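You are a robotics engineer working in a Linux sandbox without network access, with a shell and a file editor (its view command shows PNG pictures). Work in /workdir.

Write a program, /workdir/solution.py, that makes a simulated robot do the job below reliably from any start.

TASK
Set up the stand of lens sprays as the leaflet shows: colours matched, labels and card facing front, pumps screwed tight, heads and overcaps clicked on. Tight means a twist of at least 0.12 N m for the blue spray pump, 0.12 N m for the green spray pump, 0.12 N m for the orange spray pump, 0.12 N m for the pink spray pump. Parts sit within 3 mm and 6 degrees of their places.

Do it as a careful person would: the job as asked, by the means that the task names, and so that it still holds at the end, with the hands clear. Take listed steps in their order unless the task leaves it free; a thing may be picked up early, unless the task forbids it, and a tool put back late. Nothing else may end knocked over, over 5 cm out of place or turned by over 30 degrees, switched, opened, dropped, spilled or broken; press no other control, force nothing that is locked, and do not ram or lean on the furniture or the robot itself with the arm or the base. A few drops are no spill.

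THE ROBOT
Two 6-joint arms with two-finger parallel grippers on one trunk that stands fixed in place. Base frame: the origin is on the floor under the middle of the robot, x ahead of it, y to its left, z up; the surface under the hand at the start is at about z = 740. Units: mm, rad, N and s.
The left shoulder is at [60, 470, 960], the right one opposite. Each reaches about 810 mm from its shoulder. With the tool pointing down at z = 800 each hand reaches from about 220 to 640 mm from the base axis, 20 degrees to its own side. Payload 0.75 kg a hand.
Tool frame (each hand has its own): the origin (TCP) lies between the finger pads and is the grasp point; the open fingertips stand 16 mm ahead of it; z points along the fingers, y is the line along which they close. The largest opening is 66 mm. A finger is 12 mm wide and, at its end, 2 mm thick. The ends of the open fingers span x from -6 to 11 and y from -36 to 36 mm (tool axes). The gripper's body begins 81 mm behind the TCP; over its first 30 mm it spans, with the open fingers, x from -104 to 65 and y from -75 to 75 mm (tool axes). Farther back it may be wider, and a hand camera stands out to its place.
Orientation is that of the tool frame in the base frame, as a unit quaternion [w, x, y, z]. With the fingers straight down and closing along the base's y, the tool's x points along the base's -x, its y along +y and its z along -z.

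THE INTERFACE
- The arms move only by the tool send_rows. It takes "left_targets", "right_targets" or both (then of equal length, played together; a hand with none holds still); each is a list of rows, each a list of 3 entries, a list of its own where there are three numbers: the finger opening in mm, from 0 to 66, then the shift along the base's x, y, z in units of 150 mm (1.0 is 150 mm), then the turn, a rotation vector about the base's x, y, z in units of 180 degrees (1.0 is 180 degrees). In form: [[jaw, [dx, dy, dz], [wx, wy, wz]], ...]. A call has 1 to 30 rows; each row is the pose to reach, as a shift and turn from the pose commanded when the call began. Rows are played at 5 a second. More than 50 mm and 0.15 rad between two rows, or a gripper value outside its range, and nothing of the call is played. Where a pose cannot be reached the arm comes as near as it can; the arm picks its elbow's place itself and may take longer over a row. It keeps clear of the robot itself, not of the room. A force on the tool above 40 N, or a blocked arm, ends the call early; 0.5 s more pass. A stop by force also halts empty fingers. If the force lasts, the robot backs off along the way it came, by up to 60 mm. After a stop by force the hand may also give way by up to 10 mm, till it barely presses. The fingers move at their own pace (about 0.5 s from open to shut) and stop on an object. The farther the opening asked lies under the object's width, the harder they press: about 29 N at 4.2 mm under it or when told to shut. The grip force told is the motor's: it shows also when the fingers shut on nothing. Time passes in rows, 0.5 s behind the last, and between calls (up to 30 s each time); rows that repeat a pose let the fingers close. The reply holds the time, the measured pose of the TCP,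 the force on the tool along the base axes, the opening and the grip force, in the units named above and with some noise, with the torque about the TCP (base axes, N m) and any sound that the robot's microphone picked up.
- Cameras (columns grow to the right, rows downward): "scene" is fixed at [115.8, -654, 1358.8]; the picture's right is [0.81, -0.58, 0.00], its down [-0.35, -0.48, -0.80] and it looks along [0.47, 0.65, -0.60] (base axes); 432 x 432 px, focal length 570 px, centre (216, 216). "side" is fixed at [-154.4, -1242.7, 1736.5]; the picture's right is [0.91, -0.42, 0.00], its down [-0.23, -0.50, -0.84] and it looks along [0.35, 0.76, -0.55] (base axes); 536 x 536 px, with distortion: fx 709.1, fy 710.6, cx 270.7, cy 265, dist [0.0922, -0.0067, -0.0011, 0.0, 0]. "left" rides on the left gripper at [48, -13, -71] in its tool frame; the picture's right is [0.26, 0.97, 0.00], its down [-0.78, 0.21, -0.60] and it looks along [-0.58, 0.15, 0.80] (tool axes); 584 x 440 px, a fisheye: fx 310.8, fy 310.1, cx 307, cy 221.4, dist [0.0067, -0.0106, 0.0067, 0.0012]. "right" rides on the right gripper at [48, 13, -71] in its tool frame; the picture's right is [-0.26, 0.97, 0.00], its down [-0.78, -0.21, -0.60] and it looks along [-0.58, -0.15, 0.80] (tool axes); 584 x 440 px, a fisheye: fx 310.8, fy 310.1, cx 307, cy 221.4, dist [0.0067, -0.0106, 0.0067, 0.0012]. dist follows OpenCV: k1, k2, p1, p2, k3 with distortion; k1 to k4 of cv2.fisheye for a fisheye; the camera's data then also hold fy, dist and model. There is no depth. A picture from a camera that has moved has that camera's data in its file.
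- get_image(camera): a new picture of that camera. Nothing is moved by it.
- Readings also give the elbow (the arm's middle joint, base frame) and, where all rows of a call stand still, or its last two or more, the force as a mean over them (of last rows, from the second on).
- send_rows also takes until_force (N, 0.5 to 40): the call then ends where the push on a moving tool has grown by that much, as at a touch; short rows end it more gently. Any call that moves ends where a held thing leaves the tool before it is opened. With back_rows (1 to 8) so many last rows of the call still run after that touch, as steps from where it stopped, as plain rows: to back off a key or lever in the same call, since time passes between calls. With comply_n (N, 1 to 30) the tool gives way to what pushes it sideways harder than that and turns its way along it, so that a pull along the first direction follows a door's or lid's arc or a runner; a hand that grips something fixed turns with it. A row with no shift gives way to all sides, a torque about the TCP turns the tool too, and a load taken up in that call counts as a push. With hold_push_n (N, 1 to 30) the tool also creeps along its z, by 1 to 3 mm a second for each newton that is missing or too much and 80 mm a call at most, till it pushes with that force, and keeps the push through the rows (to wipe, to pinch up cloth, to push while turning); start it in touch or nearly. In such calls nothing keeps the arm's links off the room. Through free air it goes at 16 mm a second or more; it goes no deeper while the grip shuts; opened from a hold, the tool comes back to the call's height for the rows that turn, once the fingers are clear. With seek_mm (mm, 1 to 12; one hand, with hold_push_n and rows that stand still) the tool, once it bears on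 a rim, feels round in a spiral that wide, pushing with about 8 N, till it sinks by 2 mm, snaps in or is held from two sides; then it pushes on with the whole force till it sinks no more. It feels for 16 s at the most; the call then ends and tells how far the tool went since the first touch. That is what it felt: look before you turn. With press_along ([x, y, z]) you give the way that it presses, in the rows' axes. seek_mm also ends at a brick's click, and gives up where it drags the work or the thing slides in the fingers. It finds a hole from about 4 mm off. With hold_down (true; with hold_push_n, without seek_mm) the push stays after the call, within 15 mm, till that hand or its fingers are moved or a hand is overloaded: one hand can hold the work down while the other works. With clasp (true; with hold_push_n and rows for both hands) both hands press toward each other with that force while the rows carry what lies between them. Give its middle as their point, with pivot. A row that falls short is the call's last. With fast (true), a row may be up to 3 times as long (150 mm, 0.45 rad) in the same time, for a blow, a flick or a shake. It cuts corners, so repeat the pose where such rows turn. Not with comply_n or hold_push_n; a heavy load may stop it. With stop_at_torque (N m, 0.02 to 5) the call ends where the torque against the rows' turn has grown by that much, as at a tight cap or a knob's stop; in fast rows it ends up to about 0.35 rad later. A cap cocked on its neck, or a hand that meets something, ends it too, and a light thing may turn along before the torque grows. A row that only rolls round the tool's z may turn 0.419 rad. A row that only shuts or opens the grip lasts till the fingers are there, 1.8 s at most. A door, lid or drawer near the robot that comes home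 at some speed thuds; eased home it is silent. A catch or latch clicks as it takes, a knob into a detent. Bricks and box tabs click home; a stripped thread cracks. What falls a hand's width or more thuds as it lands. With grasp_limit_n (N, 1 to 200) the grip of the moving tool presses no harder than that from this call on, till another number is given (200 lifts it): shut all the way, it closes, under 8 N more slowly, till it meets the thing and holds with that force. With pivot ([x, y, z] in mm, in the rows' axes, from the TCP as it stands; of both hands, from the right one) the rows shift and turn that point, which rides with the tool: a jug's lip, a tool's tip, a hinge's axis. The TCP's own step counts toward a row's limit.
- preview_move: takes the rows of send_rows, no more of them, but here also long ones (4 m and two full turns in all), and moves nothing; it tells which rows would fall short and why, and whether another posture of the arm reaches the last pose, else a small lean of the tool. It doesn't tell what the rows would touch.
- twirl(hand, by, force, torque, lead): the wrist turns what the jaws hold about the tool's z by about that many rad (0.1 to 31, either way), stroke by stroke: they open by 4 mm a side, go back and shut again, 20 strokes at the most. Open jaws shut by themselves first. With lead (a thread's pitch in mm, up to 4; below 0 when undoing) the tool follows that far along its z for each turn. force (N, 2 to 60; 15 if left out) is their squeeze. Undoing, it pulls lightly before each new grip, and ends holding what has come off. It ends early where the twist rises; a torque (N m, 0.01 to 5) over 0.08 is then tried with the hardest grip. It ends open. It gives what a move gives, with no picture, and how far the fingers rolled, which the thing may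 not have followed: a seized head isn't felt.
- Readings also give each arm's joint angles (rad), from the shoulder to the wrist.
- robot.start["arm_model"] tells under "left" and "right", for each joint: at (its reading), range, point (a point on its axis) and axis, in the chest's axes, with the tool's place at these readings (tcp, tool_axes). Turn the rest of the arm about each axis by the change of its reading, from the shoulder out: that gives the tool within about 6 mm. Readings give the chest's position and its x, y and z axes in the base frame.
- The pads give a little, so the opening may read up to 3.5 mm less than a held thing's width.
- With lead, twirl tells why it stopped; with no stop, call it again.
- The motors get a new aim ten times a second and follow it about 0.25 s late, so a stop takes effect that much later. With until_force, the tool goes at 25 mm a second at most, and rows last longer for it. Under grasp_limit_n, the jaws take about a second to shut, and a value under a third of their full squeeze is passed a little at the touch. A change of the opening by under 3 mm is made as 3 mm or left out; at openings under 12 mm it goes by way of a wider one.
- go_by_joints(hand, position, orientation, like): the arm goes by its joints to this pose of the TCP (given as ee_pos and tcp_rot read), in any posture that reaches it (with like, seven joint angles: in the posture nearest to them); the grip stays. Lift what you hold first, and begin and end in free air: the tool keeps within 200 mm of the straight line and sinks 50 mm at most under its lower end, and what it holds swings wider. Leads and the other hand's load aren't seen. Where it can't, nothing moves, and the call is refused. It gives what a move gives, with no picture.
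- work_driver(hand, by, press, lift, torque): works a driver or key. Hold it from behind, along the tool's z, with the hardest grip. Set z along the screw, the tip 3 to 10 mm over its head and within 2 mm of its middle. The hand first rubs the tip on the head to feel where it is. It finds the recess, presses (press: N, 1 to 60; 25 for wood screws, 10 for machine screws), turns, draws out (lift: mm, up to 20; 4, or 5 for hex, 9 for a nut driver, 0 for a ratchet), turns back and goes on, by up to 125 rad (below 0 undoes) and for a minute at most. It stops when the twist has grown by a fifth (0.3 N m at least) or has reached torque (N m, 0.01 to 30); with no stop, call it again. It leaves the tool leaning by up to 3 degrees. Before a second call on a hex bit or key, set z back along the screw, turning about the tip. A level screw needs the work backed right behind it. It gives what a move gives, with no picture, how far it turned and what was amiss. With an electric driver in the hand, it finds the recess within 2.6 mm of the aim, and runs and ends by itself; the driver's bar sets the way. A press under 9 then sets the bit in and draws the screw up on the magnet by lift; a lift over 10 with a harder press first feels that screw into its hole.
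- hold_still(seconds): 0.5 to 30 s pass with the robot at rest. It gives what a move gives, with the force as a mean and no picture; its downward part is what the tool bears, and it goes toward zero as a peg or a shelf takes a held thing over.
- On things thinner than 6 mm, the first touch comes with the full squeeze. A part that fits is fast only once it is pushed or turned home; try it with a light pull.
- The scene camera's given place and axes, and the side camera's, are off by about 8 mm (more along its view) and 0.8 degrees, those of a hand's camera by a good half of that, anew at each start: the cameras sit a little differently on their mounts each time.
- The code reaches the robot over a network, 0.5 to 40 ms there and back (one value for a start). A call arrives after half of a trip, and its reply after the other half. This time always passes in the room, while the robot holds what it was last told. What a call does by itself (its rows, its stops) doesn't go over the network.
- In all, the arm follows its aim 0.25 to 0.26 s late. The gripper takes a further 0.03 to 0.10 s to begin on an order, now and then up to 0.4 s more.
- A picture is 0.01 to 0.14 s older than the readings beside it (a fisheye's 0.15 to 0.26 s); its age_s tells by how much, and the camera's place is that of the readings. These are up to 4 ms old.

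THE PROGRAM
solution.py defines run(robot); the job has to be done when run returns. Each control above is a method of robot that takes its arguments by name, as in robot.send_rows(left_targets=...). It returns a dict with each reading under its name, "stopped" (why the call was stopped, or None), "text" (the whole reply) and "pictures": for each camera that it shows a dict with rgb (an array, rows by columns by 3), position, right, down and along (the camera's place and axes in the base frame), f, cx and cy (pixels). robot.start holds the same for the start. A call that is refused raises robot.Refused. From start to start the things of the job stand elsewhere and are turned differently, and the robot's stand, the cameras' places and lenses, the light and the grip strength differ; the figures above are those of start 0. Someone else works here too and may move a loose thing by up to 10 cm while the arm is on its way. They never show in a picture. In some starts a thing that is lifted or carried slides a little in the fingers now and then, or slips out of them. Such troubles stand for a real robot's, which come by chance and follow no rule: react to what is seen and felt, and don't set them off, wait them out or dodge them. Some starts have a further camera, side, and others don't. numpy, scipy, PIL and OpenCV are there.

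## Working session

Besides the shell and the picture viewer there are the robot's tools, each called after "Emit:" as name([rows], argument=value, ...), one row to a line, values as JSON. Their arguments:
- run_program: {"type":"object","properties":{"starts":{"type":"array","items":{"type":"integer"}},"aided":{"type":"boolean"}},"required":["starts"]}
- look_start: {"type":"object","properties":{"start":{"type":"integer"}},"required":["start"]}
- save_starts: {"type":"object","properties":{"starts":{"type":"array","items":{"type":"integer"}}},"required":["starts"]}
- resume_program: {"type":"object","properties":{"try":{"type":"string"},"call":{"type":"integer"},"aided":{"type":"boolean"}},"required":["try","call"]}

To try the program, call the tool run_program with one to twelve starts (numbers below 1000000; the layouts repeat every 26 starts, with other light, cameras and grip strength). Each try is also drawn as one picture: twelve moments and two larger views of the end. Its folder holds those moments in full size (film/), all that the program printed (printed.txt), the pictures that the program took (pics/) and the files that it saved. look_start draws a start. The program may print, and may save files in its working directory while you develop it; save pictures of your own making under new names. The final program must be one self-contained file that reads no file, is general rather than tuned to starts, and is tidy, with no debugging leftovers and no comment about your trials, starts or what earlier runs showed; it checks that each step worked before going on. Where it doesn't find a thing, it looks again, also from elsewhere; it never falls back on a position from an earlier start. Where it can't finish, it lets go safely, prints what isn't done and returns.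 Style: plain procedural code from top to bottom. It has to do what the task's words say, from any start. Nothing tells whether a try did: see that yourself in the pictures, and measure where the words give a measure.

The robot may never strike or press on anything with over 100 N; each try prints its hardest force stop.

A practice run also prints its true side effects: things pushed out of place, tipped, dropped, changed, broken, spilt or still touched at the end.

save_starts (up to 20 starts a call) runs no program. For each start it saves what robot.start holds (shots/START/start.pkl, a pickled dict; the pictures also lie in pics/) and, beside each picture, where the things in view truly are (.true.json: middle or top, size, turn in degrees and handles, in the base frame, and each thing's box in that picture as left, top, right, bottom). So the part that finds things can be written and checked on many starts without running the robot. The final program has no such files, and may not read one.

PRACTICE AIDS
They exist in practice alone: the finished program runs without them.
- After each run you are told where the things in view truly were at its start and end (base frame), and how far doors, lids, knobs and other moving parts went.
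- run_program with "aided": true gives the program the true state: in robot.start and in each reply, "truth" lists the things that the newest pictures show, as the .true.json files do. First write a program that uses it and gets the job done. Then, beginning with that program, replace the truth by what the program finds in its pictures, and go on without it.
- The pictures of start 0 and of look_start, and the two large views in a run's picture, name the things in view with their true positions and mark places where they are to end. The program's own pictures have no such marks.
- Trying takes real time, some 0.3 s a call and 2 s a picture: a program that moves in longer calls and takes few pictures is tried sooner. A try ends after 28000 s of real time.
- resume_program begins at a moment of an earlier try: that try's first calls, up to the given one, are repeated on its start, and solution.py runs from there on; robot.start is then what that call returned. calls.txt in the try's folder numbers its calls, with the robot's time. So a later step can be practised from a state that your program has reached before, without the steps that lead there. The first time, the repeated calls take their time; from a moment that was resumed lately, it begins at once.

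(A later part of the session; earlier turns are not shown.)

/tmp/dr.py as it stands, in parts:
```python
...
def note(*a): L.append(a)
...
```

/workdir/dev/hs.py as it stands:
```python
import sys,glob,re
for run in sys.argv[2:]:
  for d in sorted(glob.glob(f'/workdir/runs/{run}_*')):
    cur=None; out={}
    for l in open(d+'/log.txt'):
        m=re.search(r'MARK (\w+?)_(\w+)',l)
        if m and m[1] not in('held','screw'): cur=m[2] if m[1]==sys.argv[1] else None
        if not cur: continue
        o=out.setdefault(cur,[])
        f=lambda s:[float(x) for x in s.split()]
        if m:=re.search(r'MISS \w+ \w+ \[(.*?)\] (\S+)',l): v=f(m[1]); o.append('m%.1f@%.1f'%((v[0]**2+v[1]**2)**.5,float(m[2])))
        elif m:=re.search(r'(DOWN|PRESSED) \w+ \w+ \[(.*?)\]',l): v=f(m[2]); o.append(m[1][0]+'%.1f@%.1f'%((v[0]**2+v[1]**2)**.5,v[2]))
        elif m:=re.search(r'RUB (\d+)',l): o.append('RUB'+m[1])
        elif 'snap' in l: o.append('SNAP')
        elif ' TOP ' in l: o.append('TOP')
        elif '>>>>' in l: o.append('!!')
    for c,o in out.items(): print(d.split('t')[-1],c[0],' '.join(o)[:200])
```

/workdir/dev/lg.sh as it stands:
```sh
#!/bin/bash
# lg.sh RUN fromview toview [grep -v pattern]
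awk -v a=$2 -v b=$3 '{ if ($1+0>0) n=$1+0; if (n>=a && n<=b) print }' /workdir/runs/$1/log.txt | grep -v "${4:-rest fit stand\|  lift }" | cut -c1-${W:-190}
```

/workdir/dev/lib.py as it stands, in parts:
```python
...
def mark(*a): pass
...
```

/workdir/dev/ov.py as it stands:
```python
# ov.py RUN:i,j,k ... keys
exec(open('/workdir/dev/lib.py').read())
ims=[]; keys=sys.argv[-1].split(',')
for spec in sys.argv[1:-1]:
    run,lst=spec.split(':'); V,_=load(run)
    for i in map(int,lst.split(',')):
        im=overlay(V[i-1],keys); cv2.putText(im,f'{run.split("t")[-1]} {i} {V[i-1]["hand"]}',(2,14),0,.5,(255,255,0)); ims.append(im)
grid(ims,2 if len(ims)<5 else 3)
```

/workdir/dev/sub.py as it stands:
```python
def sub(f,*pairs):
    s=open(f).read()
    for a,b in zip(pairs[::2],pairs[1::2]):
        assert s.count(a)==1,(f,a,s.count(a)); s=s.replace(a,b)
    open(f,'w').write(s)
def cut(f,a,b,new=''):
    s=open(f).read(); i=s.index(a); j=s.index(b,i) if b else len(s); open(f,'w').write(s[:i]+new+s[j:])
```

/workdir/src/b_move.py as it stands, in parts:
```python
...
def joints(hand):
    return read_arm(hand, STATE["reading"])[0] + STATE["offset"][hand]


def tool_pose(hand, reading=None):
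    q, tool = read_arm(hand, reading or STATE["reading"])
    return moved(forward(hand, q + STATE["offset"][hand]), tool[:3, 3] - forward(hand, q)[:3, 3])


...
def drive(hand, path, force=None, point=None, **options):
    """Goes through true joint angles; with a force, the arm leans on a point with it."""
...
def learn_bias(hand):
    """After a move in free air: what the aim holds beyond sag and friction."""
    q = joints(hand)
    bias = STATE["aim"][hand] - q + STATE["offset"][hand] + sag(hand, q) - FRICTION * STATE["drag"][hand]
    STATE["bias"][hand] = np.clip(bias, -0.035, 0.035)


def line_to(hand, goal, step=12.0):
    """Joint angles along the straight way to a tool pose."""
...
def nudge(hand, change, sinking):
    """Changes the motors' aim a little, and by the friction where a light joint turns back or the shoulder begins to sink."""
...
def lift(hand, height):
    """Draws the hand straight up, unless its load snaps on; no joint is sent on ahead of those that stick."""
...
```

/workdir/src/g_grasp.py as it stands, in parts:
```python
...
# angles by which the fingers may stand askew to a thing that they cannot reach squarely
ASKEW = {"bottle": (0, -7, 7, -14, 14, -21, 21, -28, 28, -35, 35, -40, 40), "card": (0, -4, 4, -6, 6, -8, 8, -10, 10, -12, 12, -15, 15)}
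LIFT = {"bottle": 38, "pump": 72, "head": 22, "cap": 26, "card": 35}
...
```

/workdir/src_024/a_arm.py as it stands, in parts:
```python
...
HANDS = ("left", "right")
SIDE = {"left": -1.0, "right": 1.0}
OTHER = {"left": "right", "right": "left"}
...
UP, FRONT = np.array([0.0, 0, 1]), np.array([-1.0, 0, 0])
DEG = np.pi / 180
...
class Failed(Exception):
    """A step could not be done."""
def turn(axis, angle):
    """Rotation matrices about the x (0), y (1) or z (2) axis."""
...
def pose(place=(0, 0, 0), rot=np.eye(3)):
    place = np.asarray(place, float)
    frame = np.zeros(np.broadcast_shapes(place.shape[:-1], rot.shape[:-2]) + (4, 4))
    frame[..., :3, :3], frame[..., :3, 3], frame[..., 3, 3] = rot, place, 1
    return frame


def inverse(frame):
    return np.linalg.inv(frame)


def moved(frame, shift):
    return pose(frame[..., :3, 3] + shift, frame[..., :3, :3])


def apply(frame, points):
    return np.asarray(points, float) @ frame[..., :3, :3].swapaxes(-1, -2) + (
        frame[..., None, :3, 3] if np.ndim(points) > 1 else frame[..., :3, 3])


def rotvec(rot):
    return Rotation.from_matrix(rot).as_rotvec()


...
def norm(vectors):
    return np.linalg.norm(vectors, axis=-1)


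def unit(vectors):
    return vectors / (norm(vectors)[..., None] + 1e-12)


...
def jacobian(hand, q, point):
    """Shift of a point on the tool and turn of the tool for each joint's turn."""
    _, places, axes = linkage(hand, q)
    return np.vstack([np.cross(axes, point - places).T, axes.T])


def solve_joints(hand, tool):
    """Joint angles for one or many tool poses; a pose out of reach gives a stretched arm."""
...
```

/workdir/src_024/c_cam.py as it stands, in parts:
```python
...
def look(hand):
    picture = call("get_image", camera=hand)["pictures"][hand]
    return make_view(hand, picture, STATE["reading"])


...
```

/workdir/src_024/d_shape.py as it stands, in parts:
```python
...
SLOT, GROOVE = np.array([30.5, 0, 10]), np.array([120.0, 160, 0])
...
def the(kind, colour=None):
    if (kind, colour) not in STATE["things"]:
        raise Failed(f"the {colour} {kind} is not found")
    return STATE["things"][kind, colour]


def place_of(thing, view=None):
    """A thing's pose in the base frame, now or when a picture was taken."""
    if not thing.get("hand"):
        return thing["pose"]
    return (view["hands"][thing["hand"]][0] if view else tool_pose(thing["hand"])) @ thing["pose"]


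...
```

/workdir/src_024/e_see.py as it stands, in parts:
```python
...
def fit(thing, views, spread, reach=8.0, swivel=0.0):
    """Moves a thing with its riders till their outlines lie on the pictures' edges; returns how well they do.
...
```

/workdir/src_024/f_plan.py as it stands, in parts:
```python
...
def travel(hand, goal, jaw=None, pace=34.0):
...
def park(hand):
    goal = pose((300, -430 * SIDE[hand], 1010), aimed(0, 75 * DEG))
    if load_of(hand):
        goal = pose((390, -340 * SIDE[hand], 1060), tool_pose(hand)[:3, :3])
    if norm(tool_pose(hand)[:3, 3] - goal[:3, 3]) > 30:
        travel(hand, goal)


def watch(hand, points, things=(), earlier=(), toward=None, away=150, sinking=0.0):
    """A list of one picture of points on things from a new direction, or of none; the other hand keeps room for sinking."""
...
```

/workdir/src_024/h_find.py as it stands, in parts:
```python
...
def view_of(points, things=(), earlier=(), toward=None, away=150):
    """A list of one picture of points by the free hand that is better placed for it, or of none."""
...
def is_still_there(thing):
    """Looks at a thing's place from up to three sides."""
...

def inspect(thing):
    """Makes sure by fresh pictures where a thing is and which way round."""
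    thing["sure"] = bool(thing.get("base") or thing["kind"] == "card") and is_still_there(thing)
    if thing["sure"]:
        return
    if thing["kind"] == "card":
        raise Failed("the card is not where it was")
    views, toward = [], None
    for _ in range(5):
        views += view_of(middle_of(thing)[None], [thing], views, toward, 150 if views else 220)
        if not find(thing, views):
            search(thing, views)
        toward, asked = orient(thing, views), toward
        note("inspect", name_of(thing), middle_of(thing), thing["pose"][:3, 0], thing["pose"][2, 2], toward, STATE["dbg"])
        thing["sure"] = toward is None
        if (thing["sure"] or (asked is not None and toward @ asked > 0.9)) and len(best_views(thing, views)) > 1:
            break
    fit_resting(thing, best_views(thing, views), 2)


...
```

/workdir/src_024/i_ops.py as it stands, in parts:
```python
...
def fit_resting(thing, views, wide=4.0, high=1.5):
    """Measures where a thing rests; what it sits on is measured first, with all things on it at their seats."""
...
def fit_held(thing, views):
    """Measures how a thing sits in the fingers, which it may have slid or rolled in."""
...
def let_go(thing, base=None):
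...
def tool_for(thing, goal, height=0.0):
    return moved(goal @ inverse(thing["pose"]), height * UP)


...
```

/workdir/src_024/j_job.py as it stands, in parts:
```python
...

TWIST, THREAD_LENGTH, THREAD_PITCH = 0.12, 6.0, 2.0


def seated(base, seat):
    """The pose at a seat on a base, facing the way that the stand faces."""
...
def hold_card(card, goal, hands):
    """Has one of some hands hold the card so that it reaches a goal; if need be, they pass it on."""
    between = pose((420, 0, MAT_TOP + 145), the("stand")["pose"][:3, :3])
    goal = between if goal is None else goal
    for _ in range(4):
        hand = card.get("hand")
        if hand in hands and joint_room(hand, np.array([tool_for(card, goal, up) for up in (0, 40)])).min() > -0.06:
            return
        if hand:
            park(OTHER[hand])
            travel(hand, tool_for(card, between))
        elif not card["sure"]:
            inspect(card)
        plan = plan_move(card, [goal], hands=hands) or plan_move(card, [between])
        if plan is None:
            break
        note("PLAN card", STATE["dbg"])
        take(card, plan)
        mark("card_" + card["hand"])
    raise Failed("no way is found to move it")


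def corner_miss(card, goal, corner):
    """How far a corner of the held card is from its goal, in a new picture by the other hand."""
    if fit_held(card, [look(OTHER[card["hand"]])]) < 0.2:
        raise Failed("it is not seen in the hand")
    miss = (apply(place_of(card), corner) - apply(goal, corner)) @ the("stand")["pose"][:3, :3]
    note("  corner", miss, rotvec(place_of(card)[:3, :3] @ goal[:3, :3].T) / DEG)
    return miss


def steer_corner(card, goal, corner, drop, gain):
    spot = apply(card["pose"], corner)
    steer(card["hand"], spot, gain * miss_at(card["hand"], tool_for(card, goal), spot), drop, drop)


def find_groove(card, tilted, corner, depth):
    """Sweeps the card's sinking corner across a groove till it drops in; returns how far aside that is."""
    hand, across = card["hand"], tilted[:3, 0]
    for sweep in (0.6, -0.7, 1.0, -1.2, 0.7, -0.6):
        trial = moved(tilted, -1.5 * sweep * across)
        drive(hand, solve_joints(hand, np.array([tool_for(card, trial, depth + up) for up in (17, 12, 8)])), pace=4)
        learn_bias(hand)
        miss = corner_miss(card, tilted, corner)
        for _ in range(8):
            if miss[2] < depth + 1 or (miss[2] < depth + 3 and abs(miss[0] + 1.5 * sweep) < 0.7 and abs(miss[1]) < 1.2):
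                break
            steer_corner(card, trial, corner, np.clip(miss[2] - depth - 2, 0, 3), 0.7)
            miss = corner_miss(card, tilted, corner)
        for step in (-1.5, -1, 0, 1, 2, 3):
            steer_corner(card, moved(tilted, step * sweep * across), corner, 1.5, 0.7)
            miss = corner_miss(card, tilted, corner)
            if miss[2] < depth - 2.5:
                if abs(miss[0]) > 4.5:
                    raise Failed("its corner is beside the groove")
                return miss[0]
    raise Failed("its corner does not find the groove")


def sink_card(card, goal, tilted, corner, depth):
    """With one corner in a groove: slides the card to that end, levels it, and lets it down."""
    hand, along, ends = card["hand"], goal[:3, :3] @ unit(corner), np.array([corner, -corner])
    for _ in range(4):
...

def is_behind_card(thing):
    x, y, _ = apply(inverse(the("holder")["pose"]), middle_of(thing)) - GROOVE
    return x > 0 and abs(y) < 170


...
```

View /tmp/m.png

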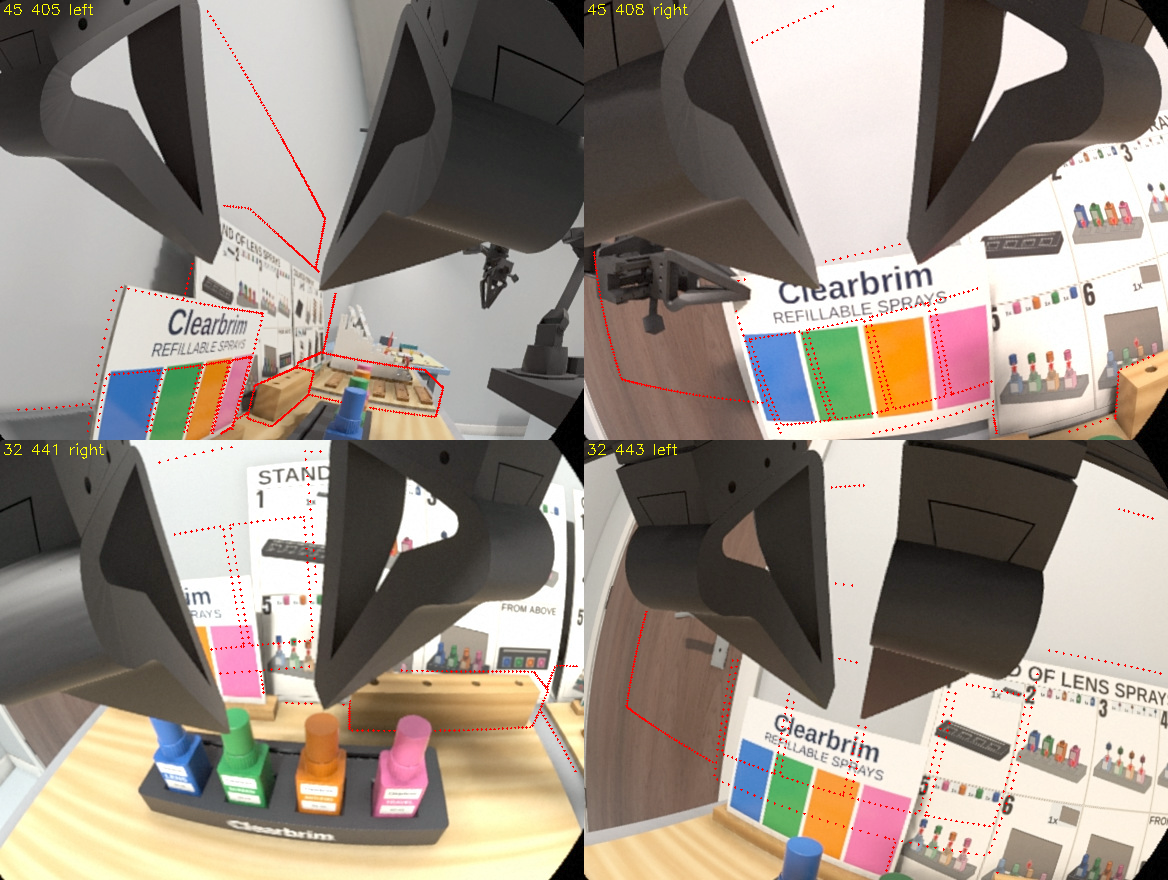

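```bash
cd /workdir/src && cat > /tmp/e.py <<'E'
exec(open('/workdir/dev/sub.py').read())
sub('g_grasp.py','''(0, -4, 4, -6, 6, -8, 8, -10, 10, -12, 12, -15, 15)''','''(0, -4, 4, -7, 7, -10, -12, -14, -16, -18)''')
cut('j_job.py','def corner_miss(','def is_behind_card(','''def corner_miss(card, goal, corner):
    """How far a corner of the held card is from its goal, by a picture from the other hand that leaves its distance as it is."""
    view, before = look(OTHER[card["hand"]]), apply(place_of(card), corner)
    if fit_held(card, [view]) < 0.2:
        raise Failed("it is not seen in the hand")
    sight, shift = before - view["eye"][:3, 3], apply(place_of(card), corner) - before
    card["pose"] = moved(card["pose"], -(shift[:2] @ sight[:2]) / (sight[:2] @ sight[:2]) * sight @ tool_pose(card["hand"])[:3, :3])
    miss = (apply(place_of(card), corner) - apply(goal, corner)) @ the("stand")["pose"][:3, :3]
    note("  corner", miss, rotvec(place_of(card)[:3, :3] @ goal[:3, :3].T) / DEG)
    return miss


def swing_corner(card, corner, across, drop):
    """One small step by waist and shoulder alone, which takes a corner of the card across and down."""
    slopes = jacobian(card["hand"], joints(card["hand"]), apply(place_of(card), corner))[:3, :2]
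    change = np.linalg.solve(np.array([the("stand")["pose"][:3, 0], -UP]) @ slopes, (across, drop))
    nudge(card["hand"], np.pad(change, (0, 4)), drop)


def watch_corner(card, base, place, corner, toward):
    """A list of one picture of a groove's end and the card over it."""
    points = apply(base["pose"] @ place, [corner + 20 * UP, 0.8 * corner + 100 * UP])
    return watch(OTHER[card["hand"]], points, [card, base], (), np.multiply(toward, (1, np.sign(corner[1]), 1)), 200)


def find_groove(card, tilted, corner, depth, sweep):
    """Lowers a corner of the card onto a groove and sweeps it across; tells whether it drops in."""
    asides = list(sweep * np.array([0, 0, 1, 2, 1, 0, -1, -2]))
    drive(card["hand"], solve_joints(card["hand"], np.array([tool_for(card, tilted, depth + up) for up in (19, 14, 10)])), pace=4)
    learn_bias(card["hand"])
    for _ in range(22):
        across, _, height = corner_miss(card, tilted, corner) - depth * UP
        if height < -3:
            return abs(across) < 4.5
        asides = asides[int(height < 1):]
        if not asides:
            break
        astray = asides[0] - across
        drop = 1.5 if height < 1 else np.clip(height + (-3 if abs(astray) > 0.7 else 1), 0, 3)
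        swing_corner(card, corner, np.clip(0.8 * astray, -3, 3), drop)
    return False


def dip_corner(card, base, place, depth, lowest, hands):
    """Sinks the tilted card's far corner to a height in a groove, a little short of its end; returns that corner."""
    hold_card(card, base["pose"] @ place, hands)
    hand, far = card["hand"], SIDE[card["hand"]]
    corner = np.array([0, 110 * far, 0])
    slanted = place @ pose(corner - (0, 10 * far, 0), turn(0, -CARD_TILT * far)) @ pose(-corner)
    park(OTHER[hand])
    travel(hand, tool_for(card, base["pose"] @ slanted, depth + 25))
    for sweep in (0.8, -1.0, 1.3):
        views = watch_corner(card, base, place, corner, FACE_ON) + watch_corner(card, base, place, corner, EDGE_ON)
        if min(fit_resting(base, views, 4, 2.5), fit_held(card, views)) < 0.2:
            raise Failed("it is not seen over the groove")
        fit_resting(base, views[-1:], 0.7, 0.5)
        mark("card_over")
        tilted = base["pose"] @ slanted
        if find_groove(card, tilted, corner, depth, sweep):
            break
        lift(hand, 20)
    else:
        raise Failed("its corner does not find the groove")
    note(" SINK")
    height = (apply(place_of(card), corner) - apply(tilted, corner))[2]
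    for _ in range(8):
        if height < lowest + 1.5:
            break
        swing_corner(card, corner, 0, min(height - lowest, 3.5))
        height = corner_miss(card, tilted, corner)[2]
    if height > depth - 6:
        raise Failed("its corner does not sink into the groove")
    return corner


def leave_card(card, goal):
    """Lets the card go and looks how high its two ends rest over a goal."""
    watcher = OTHER[let_go(card)]
    quality = fit_card(card, [look(watcher)], [card["pose"], goal])
    heights = apply(inverse(goal) @ card["pose"], CARD_ENDS)[:, 2]
    note("MISS card", quality, heights, rotvec(card["pose"][:3, :3]) / DEG)
    if quality < 0.2:
        raise Failed("it is not seen in the groove")
    return heights


def card_to_slot(card):
    """With one corner in the slot, the card is slid to that end, levelled and let down."""
    stand = the("stand")
    corner = dip_corner(card, stand, pose(SLOT), 20, 9, HANDS)
    hand = card["hand"]
    views = [look(OTHER[hand])] + watch_corner(card, stand, pose(SLOT), corner, FACE_ON)
    fit_resting(stand, views, 1.5, 1)
    fit_held(card, views)
    goal = stand["pose"] @ pose(SLOT)
    tilted = goal @ pose(corner, turn(0, -CARD_TILT * SIDE[hand])) @ pose(-corner)
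    note(" ENDS", apply(inverse(goal) @ place_of(card), corner) - corner, apply(inverse(goal) @ place_of(card), -corner)[2])
    for push in (3, 6, 9):
        for frame in (tilted, goal):
            drive(hand, line_to(hand, tool_for(card, moved(frame, push * goal[:3, :3] @ unit(corner)), 8), 2), pace=2)
            if corner_miss(card, goal, corner)[2] > 19:
                raise Failed("its corner has left the slot")
            note(" LEVEL", round(apply(inverse(goal) @ place_of(card), -corner)[2]))
        if apply(inverse(goal) @ place_of(card), CARD_ENDS)[:, 2].max() < 16:
            break
    else:
        raise Failed("its other corner does not find the slot")
    for height in (0, -3):
        aside = (place_of(card) - goal)[:3, 3] * (1, 1, 0)
        drive(hand, line_to(hand, tool_for(card, moved(goal, aside), height), 2), pace=2)
        corner_miss(card, goal, corner)
        note(" DOWNC", round(apply(inverse(goal) @ place_of(card), -corner)[2]))
        if apply(inverse(goal) @ place_of(card), CARD_ENDS)[:, 2].max() < 4:
            break
    if leave_card(card, goal).max() > 5:
        raise Failed("it does not sit down in the slot")


def card_to_holder(card):
    """The holder's groove is no longer than the card, so the card's left end is left resting on its rim."""
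    place = pose(GROOVE, turn(1, -2 * DEG))
    dip_corner(card, the("holder"), place, 18, 2, ["left"])
    if leave_card(card, the("holder")["pose"] @ place).min() > 10:
        raise Failed("it does not sit down in the holder")


''')
sub('j_job.py','''TWIST, THREAD_LENGTH, THREAD_PITCH = 0.12, 6.0, 2.0
''','''TWIST, THREAD_LENGTH, THREAD_PITCH = 0.12, 6.0, 2.0
CARD_TILT, CARD_ENDS = 5.5 * DEG, np.array([[0, -110, 0], [0, 110, 0]])
FACE_ON, EDGE_ON = (-1, 0.3, 0.6), (-0.4, 1, 0.3)
''')
sub('h_find.py','''def inspect(thing):''','''def fit_card(card, views, frames):
    """Measures where the card stands, starting from each of some poses."""
    trials = []
    for frame in frames:
        for search in (([2, 2, 2, 0.02, 0.03, 0.005], 5), ([3, 6, 6, 0.05, 0.06, 0.005], 20)):
            card["pose"] = frame
            trials.append((fit(card, views, *search) * (0.9 if trials else 1), card["pose"]))
    quality, card["pose"] = max(trials, key=lambda trial: trial[0])
    note("card fit", np.array([trial[0] for trial in trials]))
    return quality


def find_card(card):
    """Looks for the card in the holder and in the stand, first where it was nearer."""
    frames = [the("holder")["pose"] @ pose(GROOVE), the("stand")["pose"] @ pose(SLOT)]
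    for frame in sorted(frames, key=lambda frame: norm((frame - card["pose"])[:3, 3])):
        before, views = card["pose"], []
        for side in (-0.6, 0.6):
            views += view_of(apply(frame, [110 * UP, 160 * UP]), [card], views, (-1, side, 0.7), 270)
        if fit_card(card, views, [frame, moved(frame, 9 * UP)]) > 0.25:
            return
        card["pose"] = before
    raise Failed("the card is not found")


def inspect(thing):''',
'''    thing["sure"] = bool(thing.get("base") or thing["kind"] == "card") and is_still_there(thing)
    if thing["sure"]:
        return
    if thing["kind"] == "card":
        raise Failed("the card is not where it was")
''','''    thing["sure"] = bool(thing.get("base")) and is_still_there(thing)
    if thing["sure"]:
        return
''')
sub('j_job.py','''        elif not card["sure"]:
            inspect(card)
''','''        elif not card["sure"]:
            find_card(card)
            card["sure"] = True
''')
E
python3 /tmp/e.py; cd ..; dev/lg.sh 024_start51 55 100 "  lift \|   desc" | cut -c1-150 | head -120
```

```text
  55 held fit green bottle [0.5  0.41 0.42 0.42 0.18 0.18 0.19 0.2 ] [ 0.76 -0.08 -0.24] [-0.07  0.83 -0.44]
  55 rest fit stand 0.6 [ 0.74 -0.29  0.16] -0.13
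  56 rest fit stand 0.56 [-2.2   1.77 -1.01] -0.35
  56   side 0.56 [ 0.83 -0.89 -1.44] angle 69.73 depth 1.86 rest 0.0
  57 held fit green bottle [0.54 0.45 0.43 0.45 0.14 0.14 0.2  0.18] [-1.98 -0.55  0.79] [ 0.55 -2.46  0.35]
  57 rest fit stand 0.6 [-0.07  0.03  0.31] 0.06
  58 rest fit stand 0.54 [-2.01  1.73 -1.22] -0.4
  58   side 0.54 [-0.11 -0.45 -0.13] angle 66.58 depth 2.23 rest -0.1
  58   MISS green bottle [ 0.66 -2.62] 19.65 [-0.86 -0.6  -0.35]
  59 held fit green bottle [0.54 0.44 0.44 0.44 0.15 0.2  0.2  0.15] [-1.28 -0.8   0.4 ] [ 0.81 -1.35  0.22]
  59 rest fit stand 0.55 [ 0.2   1.23 -0.38] -0.19
  60 rest fit stand 0.54 [-2.23  0.52 -0.8 ] -0.21
  60   side 0.54 [ 0.37 -0.24 -0.31] angle 66.63 depth 2.73 rest 0.16
  60   MISS green bottle [ 0.42 -3.14] 19.36 [-1.9  -0.77 -0.63]
  61 held fit green bottle [0.54 0.44 0.45 0.44 0.16 0.22 0.17 0.16] [-1.23 -0.72  0.72] [ 1.06 -1.17  0.17]
  61 rest fit stand 0.59 [-0.33 -1.44  0.81] 0.19
  62 rest fit stand 0.53 [-1.85  1.94 -1.37] -0.39
  62   side 0.53 [-0.76 -0.07  0.6 ] angle 66.84 depth 2.13 rest -0.26
  62   MISS green bottle [ 1.11 -3.02] 19.13 [-3.3  -1.06 -1.35]
  63 held fit green bottle [0.56] [-1.74  0.4   1.09] [-0.25 -1.52  0.95]
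  63 rest fit stand 0.57 [ 0.09 -0.14 -0.76] -0.02
  64 rest fit stand 0.57 [-1.68  1.99 -0.44] -0.37
  64   side 0.5 [-0.95 -1.88 -0.58] angle 64.08 depth 3.57 rest -0.76
  64   MISS green bottle [ 4.73 -1.1 ] 19.08 [-0.27 -1.87 -0.92]
  65 held fit green bottle [0.55 0.45 0.45 0.45 0.19 0.22 0.19 0.19] [-0.19  0.29  0.2 ] [-0.28  0.04  0.03]
  65 rest fit stand 0.57 [0.1  0.15 0.68] -0.04
  66 rest fit stand 0.57 [-1.78  1.83 -0.94] -0.33
  66   side 0.5 [-1.64 -1.19  1.34] angle 63.43 depth 2.99 rest -0.36
  66   MISS green bottle [ 4.77 -1.11] 18.77 [-0.07 -2.03 -0.81]
  67 held fit green bottle [0.56 0.46 0.24 0.46 0.22 0.22 0.2  0.21] [-1.32  1.24  0.74] [-0.32 -1.43  1.59]
  67 rest fit stand 0.54 [ 1.08 -1.95  1.06] 0.56
  68 rest fit stand 0.57 [-2.81  3.74 -1.56] -0.84
  68   side 0.48 [-0.12 -1.08  1.51] angle 63.25 depth 2.73 rest 0.95
  68   DOWN green bottle [ 5.94 -0.55 18.2 ] [-1.9, 2.2, 6.4]
  68     RUB 10 18.2 5.1,-0.7,17.9 1.9,1.0,17.5 -0.4,2.0,17.6 0.4,1.3,17.6 1.4,0.2,17.4 0.7,0.9,17.2 0.5,0.5,17.4 1.8,-1.3,17.4 1.9,-1.2,17.5 -0.9,0.9
  69 held fit green bottle [0.3  0.27 0.22 0.22 0.22 0.21 0.23 0.23] [ 1.23  0.39 -0.34] [-0.74  2.62 -1.5 ]
  69 rest fit stand 0.57 [-0.97  2.08 -0.35] -0.85
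  70 rest fit stand 0.56 [-1.8   1.59 -0.99] -0.03
  70   side 0.15 [ 2.08 -0.86  0.5 ] angle 63.38 depth 2.73 rest 2.12
  70   DOWN green bottle [-1.63 -1.08 17.14] [-6.6, 9.3, 13.8]
  71 held fit green bottle [0.34 0.49 0.24 0.26 0.19 0.23 0.15 0.17] [-8.9  -0.02  2.26] [  5.17 -10.25  12.39]
  71 rest fit stand 0.59 [-1.17 -1.1   0.49] 0.04
  72 rest fit stand 0.58 [-0.78  2.61 -0.98] -0.11
  72   side 0.58 [-1.68 -1.03 -0.06] angle 65.96 depth 2.93 rest -1.18
  72   MISS green bottle [ 5.43 -2.57] 23.03 [ -5.15  -7.95 -13.4 ]
>>>> green bottle: the green bottle cannot be brought to its place as it is held
  72 TROUBLE stand_bottle 282
  73 rest fit stand 0.65 [ 0.99  1.37 -1.03] 0.16
  74 held fit green bottle [0.65] [-0.12 -0.04  0.41] [ 0.15 -0.12  0.27]
  74 rest fit stand 0.58 [-0.04 -0.1   0.4 ] -0.12
>>>> green bottle: the green bottle cannot be brought to its place as it is held
  74 TROUBLE stand_bottle 287
  75 held fit green bottle [0.62] [-1.22 -0.22  1.07] [ 1.49 -0.18  3.03]
  76 rest fit green bottle 0.58 [-1.2   0.5  -0.25] -0.61
  77 rest fit stand 0.67 [ 0.5   3.02 -1.43] -0.19
  78 inspect green bottle [423.85 102.98 782.73] [ 1.   -0.01  0.  ] 1.0 [-1.    0.01 -0.  ] ((0.0), (0.0))
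  79 inspect green bottle [424.02 102.82 781.8 ] [ 1.   -0.02  0.  ] 1.0 [-1.    0.02 -0.  ] ((0.0), (0.0))
  79 rest fit green bottle 0.69 [ 0.02  0.   -0.05] -0.05
  79 PLAN green bottle ([('left', (50.0), [([-1.0, 60.0], '', 0.0), ([-90.0, 60.0], '', 0.0)])], 0)
  80 rest fit green bottle 0.68 [-1.55 -0.33  0.14] -0.15
  81 rest fit green bottle 0.73 [1.22 0.13 0.22] -0.34
  82 rest fit green bottle 0.63 [0.45 0.05 0.31] 0.26
  82 width 33.0 19.2
  83 held fit green bottle [0.4  0.31] [-0.2  -0.78 -0.56] [ 0.75  0.92 -0.57]
  84 held fit green bottle [0.66] [-0.3   0.82 -0.07] [-0.88 -2.32  0.01]
  85 rest fit green bottle 0.75 [-1.34  1.19 -0.99] -0.65
  86 inspect green bottle [395.27 -32.67 780.89] [-1.  0. -0.] 1.0 [0. 1. 0.] ((0.0), (0.0))
  87 inspect green bottle [394.86 -32.14 780.51] [-0.01 -1.   -0.  ] 1.0 None ((1.5060024469555942), (0.0))
  87 rest fit green bottle 0.66 [ 0.02  0.01 -0.11] -0.01
  87 PLAN green bottle ([('right', (50.0), [([-1.0, 55.0], '', 0.0), ([89.0, 55.0], '', 0.0)])], 0)
  88 rest fit green bottle 0.58 [ 0.29 -0.98  0.24] -0.38
  89 rest fit green bottle 0.59 [-1.41  1.61 -0.92] -1.2
  90 rest fit green bottle 0.51 [ 0.34 -0.19  0.33] 1.29
  90 width 33.5 18.6
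  91 held fit green bottle [0.4  0.33] [-0.82  0.29 -0.09] [-0.92  0.77  0.19]
  92 held fit green bottle [0.5  0.44] [ 0.4   0.09 -0.16] [-0.01 -1.27 -0.93]
  92 rest fit stand 0.73 [-4.2  0.1 -3.4] 0.1
  93 WATCHED True
  94 held fit green bottle [0.56 0.45] [-0.26  0.06 -0.45] [ 0.41 -0.76  0.82]
  94 rest fit stand 0.7 [1.36 0.34 2.36] -0.09
  95 rest fit stand 0.5 [ 2.44 -2.2   2.02] 0.1
  95   side 0.5 [-1.22  2.49  0.17] angle 78.85 depth 1.66 rest -1.18
  96 held fit green bottle [0.56 0.46] [-0.31 -0.13 -0.09] [ 0.02 -0.07  0.18]
  96 rest fit stand 0.72 [ 0.16  0.1  -1.03] -0.06
  97 rest fit stand 0.48 [ 2.22 -2.32  2.6 ] 0.23
  97   side 0.48 [0.17 1.25 0.45] angle 76.54 depth 2.18 rest -1.16
  97   MISS green bottle [-1.22 -0.54] 19.65 [-0.1   0.23  0.06]
  98 held fit green bottle [0.54 0.44] [0.4  0.05 0.05] [-0.06 -0.   -0.06]
  98 rest fit stand 0.71 [-0.07 -0.02  0.38] 0.07
  99 rest fit stand 0.48 [ 2.3  -2.32  1.98] 0.18
  99   side 0.48 [-1.08  1.3   1.62] angle 76.23 depth 2.1 rest -1.22
  99   DOWN green bottle [-0.98 -0.54 17.35] [-8.7, -7.0, 7.7]
  99     RUB 0 17.4 -0.3,-2.9,10.7 [-7.0, -5.6, 2.8]
 100 held fit green bottle [0.63] [-0.06 -0.01 -0.21] [ 0.29  0.19 -0.09]
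 100 rest fit stand 0.51 [ 1.57 -1.43 -2.42] 0.53
```

```bash
cd /workdir && n=$(grep "MARK bottle_pink" runs/024_start51/log.txt | head -1 | awk '{print $1}'); dev/lg.sh 024_start51 $n $((n+27)) "  lift " | cut -c1-170 | tail -52; python3 dev/hs.py bottle 024 | cut -c1-130
```

```text
 132     desc (2.7)0.0/0.0 (1.0)0.0/0.0 (0.9)0.0/-0.4 (1.0)0.0/0.2 (1.2)0.0/0.6 (1.7)0.0/0.2 (1.8)0.0/0.1 [-1.02 -0.97] 0.1 
 132 width 33.5 18.7
 133 held fit pink bottle [0.42 0.33] [-0.97  0.29  0.14] [-0.19 -1.    0.35]
 134 held fit pink bottle [0.68] [ 0.39  0.18 -0.08] [0.07 0.24 0.24]
 134 rest fit stand 0.54 [-0.43 -4.87 -2.68] -0.32
 135 WATCHED True
 136 held fit pink bottle [0.64] [-0.01  0.15  0.02] [-0.17  0.01 -0.13]
 136 rest fit stand 0.51 [ 0.45 -0.25  1.04] 0.15
 137 rest fit stand 0.14 [ 2.68 -2.45  1.77] 0.23
 137   side 0.14 [-0.93  2.51 -0.3 ] angle 84.1 depth 0.0 rest -0.85
 137     desc (0.7)4.0/0.8 (0.6)4.0/2.7 (1.4)4.0/5.2 (2.8)0.0/3.5 (2.1)0.0/-0.3 (1.1)0.0/-0.6 (1.8)0.0/0.2 (1.5)0.0/0.6 (2.4)0.0/-1.0 (1.2)0.0/1.0 [-0.23 -1.18] 20.6 
 138 held fit pink bottle [0.62] [-0.28 -0.12  0.18] [-0.18 -0.17 -0.24]
 138 rest fit stand 0.48 [-1.6   1.05 -3.12] 0.79
 139 rest fit stand 0.15 [1.57 3.38 2.49] -0.47
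 139   side 0.15 [ 0.55 -3.05 -1.5 ] angle 80.63 depth 0.0 rest 2.3
 139   MISS pink bottle [-0.58 -2.04] 23.23 [-0.34  0.57  0.47]
 139     desc (2.1)0.0/-0.8 (2.3)0.0/0.1 [ 0.31 -0.13] 23.9 
 140 held fit pink bottle [0.61] [ 0.46  0.3  -0.2 ] [-0.    0.14 -0.01]
 140 rest fit stand 0.48 [1.23 0.62 0.77] -0.49
 141 rest fit stand 0.27 [-0.23  4.9   1.27] 0.08
 141   side 0.27 [ 1.52 -4.49  0.18] angle 79.74 depth 0.0 rest 1.75
 141   MISS pink bottle [ 0.18 -1.1 ] 21.87 [ 0.01  0.36 -0.05]
 141     desc (1.1)0.0/0.4 (0.6)0.0/-0.2 (0.6)0.0/-0.2 (1.1)0.0/0.0 (0.8)0.0/0.0 (0.6)0.0/0.0 (0.6)0.0/0.9 (0.8)4.0/0.0 (0.9)4.0/-0.0 (0.4)4.0/1.1 [-0.12  2.65] 19.9 STOP
 142 held fit pink bottle [0.59] [ 1.33 -0.52 -1.15] [ 0.25  2.15 -0.26]
 142 rest fit stand 0.5 [ 0.64  1.28 -0.76] -0.09
 143 rest fit stand 0.27 [-0.66  3.59  1.25] -0.0
 143   side 0.27 [ 2.33 -3.31  0.34] angle 78.99 depth 0.0 rest 0.44
 143   DOWN pink bottle [-0.17 -0.4  20.35] [-5.0, -0.9, 8.2]
 143     RUB 16 20.3 -0.3,-0.2,20.4 -0.3,0.4,20.3 -0.4,0.4,20.3 -0.5,0.4,20.3 -0.8,0.1,20.3 -0.8,-0.1,20.3 -0.9,-0.2,20.3 -0.7,0.0,20.3 -0.1,0.4,20.4 0.4,0.4,20.1 0.5,0.5
 143     desc (2.4)4.0/0.2 (2.7)4.0/2.1 (5.4)4.0/2.9 (8.6)4.0/2.7 (11.0)4.0/2.0 (12.6)4.0/10.4 (10.8)3.5/0.9 (9.7)2.6/0.5 (9.9)2.1/0.1 (9.7)2.0/0.2 (9.8)1.8/0.7 (10.0)1.1
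 143   DOWN pink bottle [-1.08  9.81 -4.59] [-9.1, -1.2, 20.8]
 143     desc (1.6)4.0/2.3 (0.9)4.0/-0.4 (0.1)4.0/2.6 (0.3)4.0/5.2 (3.1)0.0/2.1 (1.4)0.0/-0.1 (0.8)0.0/-0.5 (1.2)0.0/0.1 (0.5)0.0/2.9 [-1.95 -1.49] 19.2 
 144 held fit pink bottle [0.1  0.16] [ 6.27 -0.26 -6.04] [ 0.68 10.25 -0.08]
 144 rest fit stand 0.32 [-1.94 -2.08 -2.67] 0.46
 145 rest fit stand 0.26 [ 1.51 -2.52  2.19] 0.11
 145   side 0.19 [ 0.97  2.33 -0.75] angle 81.36 depth 0.0 rest -1.67
 145   MISS pink bottle [-1.89 -8.3 ] 23.14 [-10.62   0.31  -0.45]
 145     desc (2.5)4.0/3.0 (0.9)4.0/4.7 (0.8)3.2/3.9 (2.8)0.0/-0.3 (0.5)0.0/0.0 (0.5)0.0/-0.1 [-0.19  0.15] 23.1 
 146 held fit pink bottle [0.2  0.16] [ 0.47 -0.06  0.02] [-0.1   0.35 -0.21]
 146 rest fit stand 0.45 [-0.79 -1.97  1.89] -0.31
 147 rest fit stand 0.32 [ 2.56 -0.62  2.04] 0.06
 147   side 0.21 [0.5  0.2  0.18] angle 85.73 depth 0.0 rest -0.52
 147   MISS pink bottle [2.27 2.1 ] 19.66 [-0.3  -0.41  0.23]
 147     desc (3.1)0.0/2.4 [0.36 1.78] 17.3 
 148 held fit pink bottle [0.2  0.16] [ 0.17  0.11 -0.69] [0.19 0.99 0.09]
 148 rest fit stand 0.49 [-0.56 -0.79 -0.71] -0.05
 149 rest fit stand 0.3 [3.54 0.24 0.54] 0.61
 149   side 0.24 [1.46 2.   1.09] angle 85.2 depth 0.0 rest -2.59
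 149   MISS pink bottle [0.63 1.88] 18.07 [-1.37 -0.33  0.23]
 149     desc (1.7)4.0/1.6 (2.4)4.0/1.7 (1.2)4.0/5.5 (1.8)4.0/1.8 (1.2)4.0/2.6 (2.0)4.0/1.6 (3.4)4.0/1.6 [0.17 4.8 ] 1.7 STOP
 150 held fit pink bottle [0.23 0.17] [-0.17  0.03 -0.85] [-0.06 -0.31  0.06]
 150 rest fit stand 0.37 [ 1.08  0.31 -0.7 ] -0.16
26 b m0.6@23.2 D1.6@18.2 RUB2 D0.9@-2.5
26 o m0.3@20.8 D1.3@18.2 RUB1 D0.1@-1.8
26 p m0.7@22.1 D0.5@19.1 RUB23 D1.1@19.6 m0.6@20.6 D1.2@20.0 RUB23 D6.4@18.7 m0.5@19.4 D2.3@20.4 RUB16 D5.1@19.2 m0.6@18.0 D0.6@-1
26 g 
32 b m0.4@21.2 D0.7@-1.9
32 g m1.0@18.3 D1.8@-3.7
32 o m1.8@21.7 m1.3@22.4 D1.4@-2.7
32 p m0.9@21.7 D0.7@20.5 RUB7 D1.6@0.0
35 b m1.3@23.2 D2.2@-2.2
35 g m0.2@21.9 D1.6@-1.1
35 o m2.8@23.4 m0.1@24.1 D0.9@-1.1
35 p m0.6@24.1 D1.1@-1.5
36 b m0.9@21.3 D0.8@-1.9
36 g m1.3@22.2 D2.7@-0.9
36 o m0.5@22.2 D0.8@16.3 RUB0 D0.5@-1.4
36 p m0.7@23.5 D0.9@-1.7
38 b m1.2@21.9 D1.5@-2.3
38 g m0.5@19.9 D1.1@-1.4
38 o m0.7@22.1 D0.6@-1.2
38 p m1.9@23.5 m1.5@22.4 D1.3@-0.5
41 b m0.9@21.1 D0.5@17.4 RUB0 D1.7@-2.1
41 g m0.5@18.9 D2.6@-3.8
41 o m0.5@22.9 D0.6@0.3
41 p m1.7@22.7 m0.6@23.0 D1.3@-0.5
44 b m0.6@22.5 D0.8@-1.7
44 o m1.7@21.6 m1.1@21.6 D1.5@-2.2
44 p m1.4@23.7 D1.2@-2.1
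44 g 
45 b m1.2@21.7 D0.9@-2.7
45 g m0.1@21.3 D1.3@-1.7
45 o m1.3@20.3 D0.2@-1.8
45 p m0.2@23.3 D0.8@-0.8
46 b m0.6@21.6 D0.9@-3.0
46 o m0.3@23.1 D0.8@-0.8
46 p m1.9@18.8 D0.5@-2.2
46 g 
47 b m1.4@19.7 D2.0@-1.8
47 o m0.9@21.2 D0.4@-2.1
47 p m0.6@22.4 D0.4@-1.8
47 g 
49 b m1.4@21.3 D0.3@-1.6
49 g m0.7@18.6 D1.1@17.8 RUB2 D1.0@-2.6
49 o m2.9@22.4 m1.4@20.8 D0.1@-1.2
49 p 
51 b m0.7@22.4 D1.7@-2.9
51 g m2.7@19.6 m3.2@19.4 m3.2@19.1 m4.9@19.1 m4.9@18.8 D6.0@18.2 RUB10 D2.0@17.1 m6.0@23.0 !! !! m1.3@19.6 D1.1@17.4 RUB0 D0.4@-1.
51 o m4.5@27.1 m1.6@22.5 m1.1@21.6 D1.7@-0.4
51 p m2.1@23.2 m1.1@21.9 D0.4@20.4 RUB16 D9.9@-4.6 m8.5@23.1 m3.1@19.7 m2.0@18.1 D4.1@2.7 D8.5@-2.1 m4.1@24.3 m1.6@20.3 m0.5@21.1 
```

```bash
cd /workdir && n=$(grep "MARK bottle_pink" runs/024_start26/log.txt | head -1 | awk '{print $1}'); dev/lg.sh 024_start26 $n $((n+40)) "  lift \|   desc\|held fit" | cut -c1-130 | tail -62 | head -42; python3 dev/ov.py 024_start51:134,136,137 024_start26:69,71,72 stand,bottle
```

```text
  68   side 0.38 [ 0.14 -0.99  0.79] angle 75.32 depth 1.98 rest 0.76
  68   MISS pink bottle [ 0.66 -0.19] 22.05 [-0.32 -0.46 -0.69]
  69 rest fit stand 0.36 [ 0.32  0.77 -0.18] -0.06
  70 rest fit stand 0.35 [ 1.77  0.92 -2.35] -0.94
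  70   side 0.35 [-2.94 -3.14  3.1 ] angle 74.27 depth 1.35 rest 0.11
  70   DOWN pink bottle [-0.42 -0.35 19.08] [-3.6, 4.3, 8.0]
  70     RUB 23 19.1 0.6,-1.0,19.0 0.4,-1.4,19.0 0.2,-0.9,19.0 -0.2,-0.5,19.1 -0.0,-0.4,19.0 -0.1,-0.3,19.1 -0.2,-0.4,19.0 -0.1,-0
  71 rest fit stand 0.38 [ 0.22  0.03 -0.04] -0.07
  72 rest fit stand 0.34 [ 1.64  0.88 -2.22] -0.76
  72   side 0.34 [-2.39 -2.53  1.62] angle 73.92 depth 1.36 rest -0.46
  72   DOWN pink bottle [-0.91 -0.53 19.58] [-4.9, 2.6, 13.6]
  73 rest fit stand 0.36 [-0.37  0.52 -0.03] 0.03
  74 rest fit stand 0.35 [ 0.79 -1.41  0.44] -1.14
  74   side 0.35 [-0.06 -0.15  0.38] angle 74.89 depth 1.21 rest 0.21
  74   MISS pink bottle [-0.56  0.23] 20.63 [-0.2  -0.56  0.73]
  75 rest fit stand 0.36 [-0.12 -0.56  0.34] 0.17
  76 rest fit stand 0.37 [ 0.98 -0.94  0.17] -1.34
  76   side 0.37 [ 0.03 -0.06  0.46] angle 75.29 depth 0.98 rest 0.32
  76   DOWN pink bottle [ 1.22  0.02 19.96] [-3.6, 4.6, 5.0]
  76     RUB 23 20.0 0.4,0.4,19.8 0.1,0.4,19.7 -0.1,0.6,19.7 -0.2,0.6,19.7 -0.2,0.7,19.8 -0.2,0.7,19.8 0.6,-0.1,19.9 2.2,-2.3,20.6
  77 rest fit stand 0.39 [-2.41  0.18  1.24] 0.19
  78 rest fit stand 0.32 [ 2.95 -1.17 -0.93] -1.0
  78   side 0.32 [-3.   -0.46  0.68] angle 74.71 depth -0.06 rest -1.78
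  78   DOWN pink bottle [ 4.5  -4.53 18.66] [-6.9, 5.6, 12.8]
  79 rest fit stand 0.48 [0.31 0.16 1.26] -0.43
  80 rest fit stand 0.32 [ 1.42 -1.6  -1.12] -0.09
  80   side 0.32 [-4.1  -2.49  1.63] angle 76.16 depth -0.52 rest -1.78
  80   MISS pink bottle [ 0.48 -0.08] 19.39 [-1.18 -0.96  1.25]
  81 rest fit stand 0.47 [-0.41 -0.08  0.41] 0.28
  82 rest fit stand 0.31 [ 2.08 -1.58 -1.09] -0.38
  82   side 0.31 [-1.09 -0.14  0.08] angle 76.5 depth -0.78 rest -0.78
  82   DOWN pink bottle [ 0.82 -2.2  20.36] [-10.3, 10.8, 6.6]
  82     RUB 16 20.4 0.3,-0.5,20.1 0.9,-0.9,20.4 0.1,1.2,19.8 0.1,1.7,19.6 0.4,1.0,19.7 0.8,0.5,19.5 1.0,0.5,19.7 1.6,-0.3,20.0 1.
  83 rest fit stand 0.41 [-0.05  0.12  0.98] 0.08
  84 rest fit stand 0.3 [ 2.06 -2.03 -1.25] -0.44
  84   side 0.3 [-0.74  0.28  0.08] angle 80.07 depth -1.21 rest -0.6
  84   DOWN pink bottle [ 1.96 -4.67 19.21] [1.2, 2.0, 14.3]
  85 rest fit stand 0.44 [ 1.2  -0.52  0.8 ] -0.79
  86 rest fit stand 0.33 [ 2.23 -1.31 -1.22] -0.63
  86   side 0.33 [-0.62 -2.33 -0.44] angle 77.2 depth 0.49 rest -0.09
  86   MISS pink bottle [0.6  0.11] 18.04 [ 0.33 -0.37  0.86]
  87 rest fit stand 0.34 [-1.19  0.04  0.11] 0.86
```

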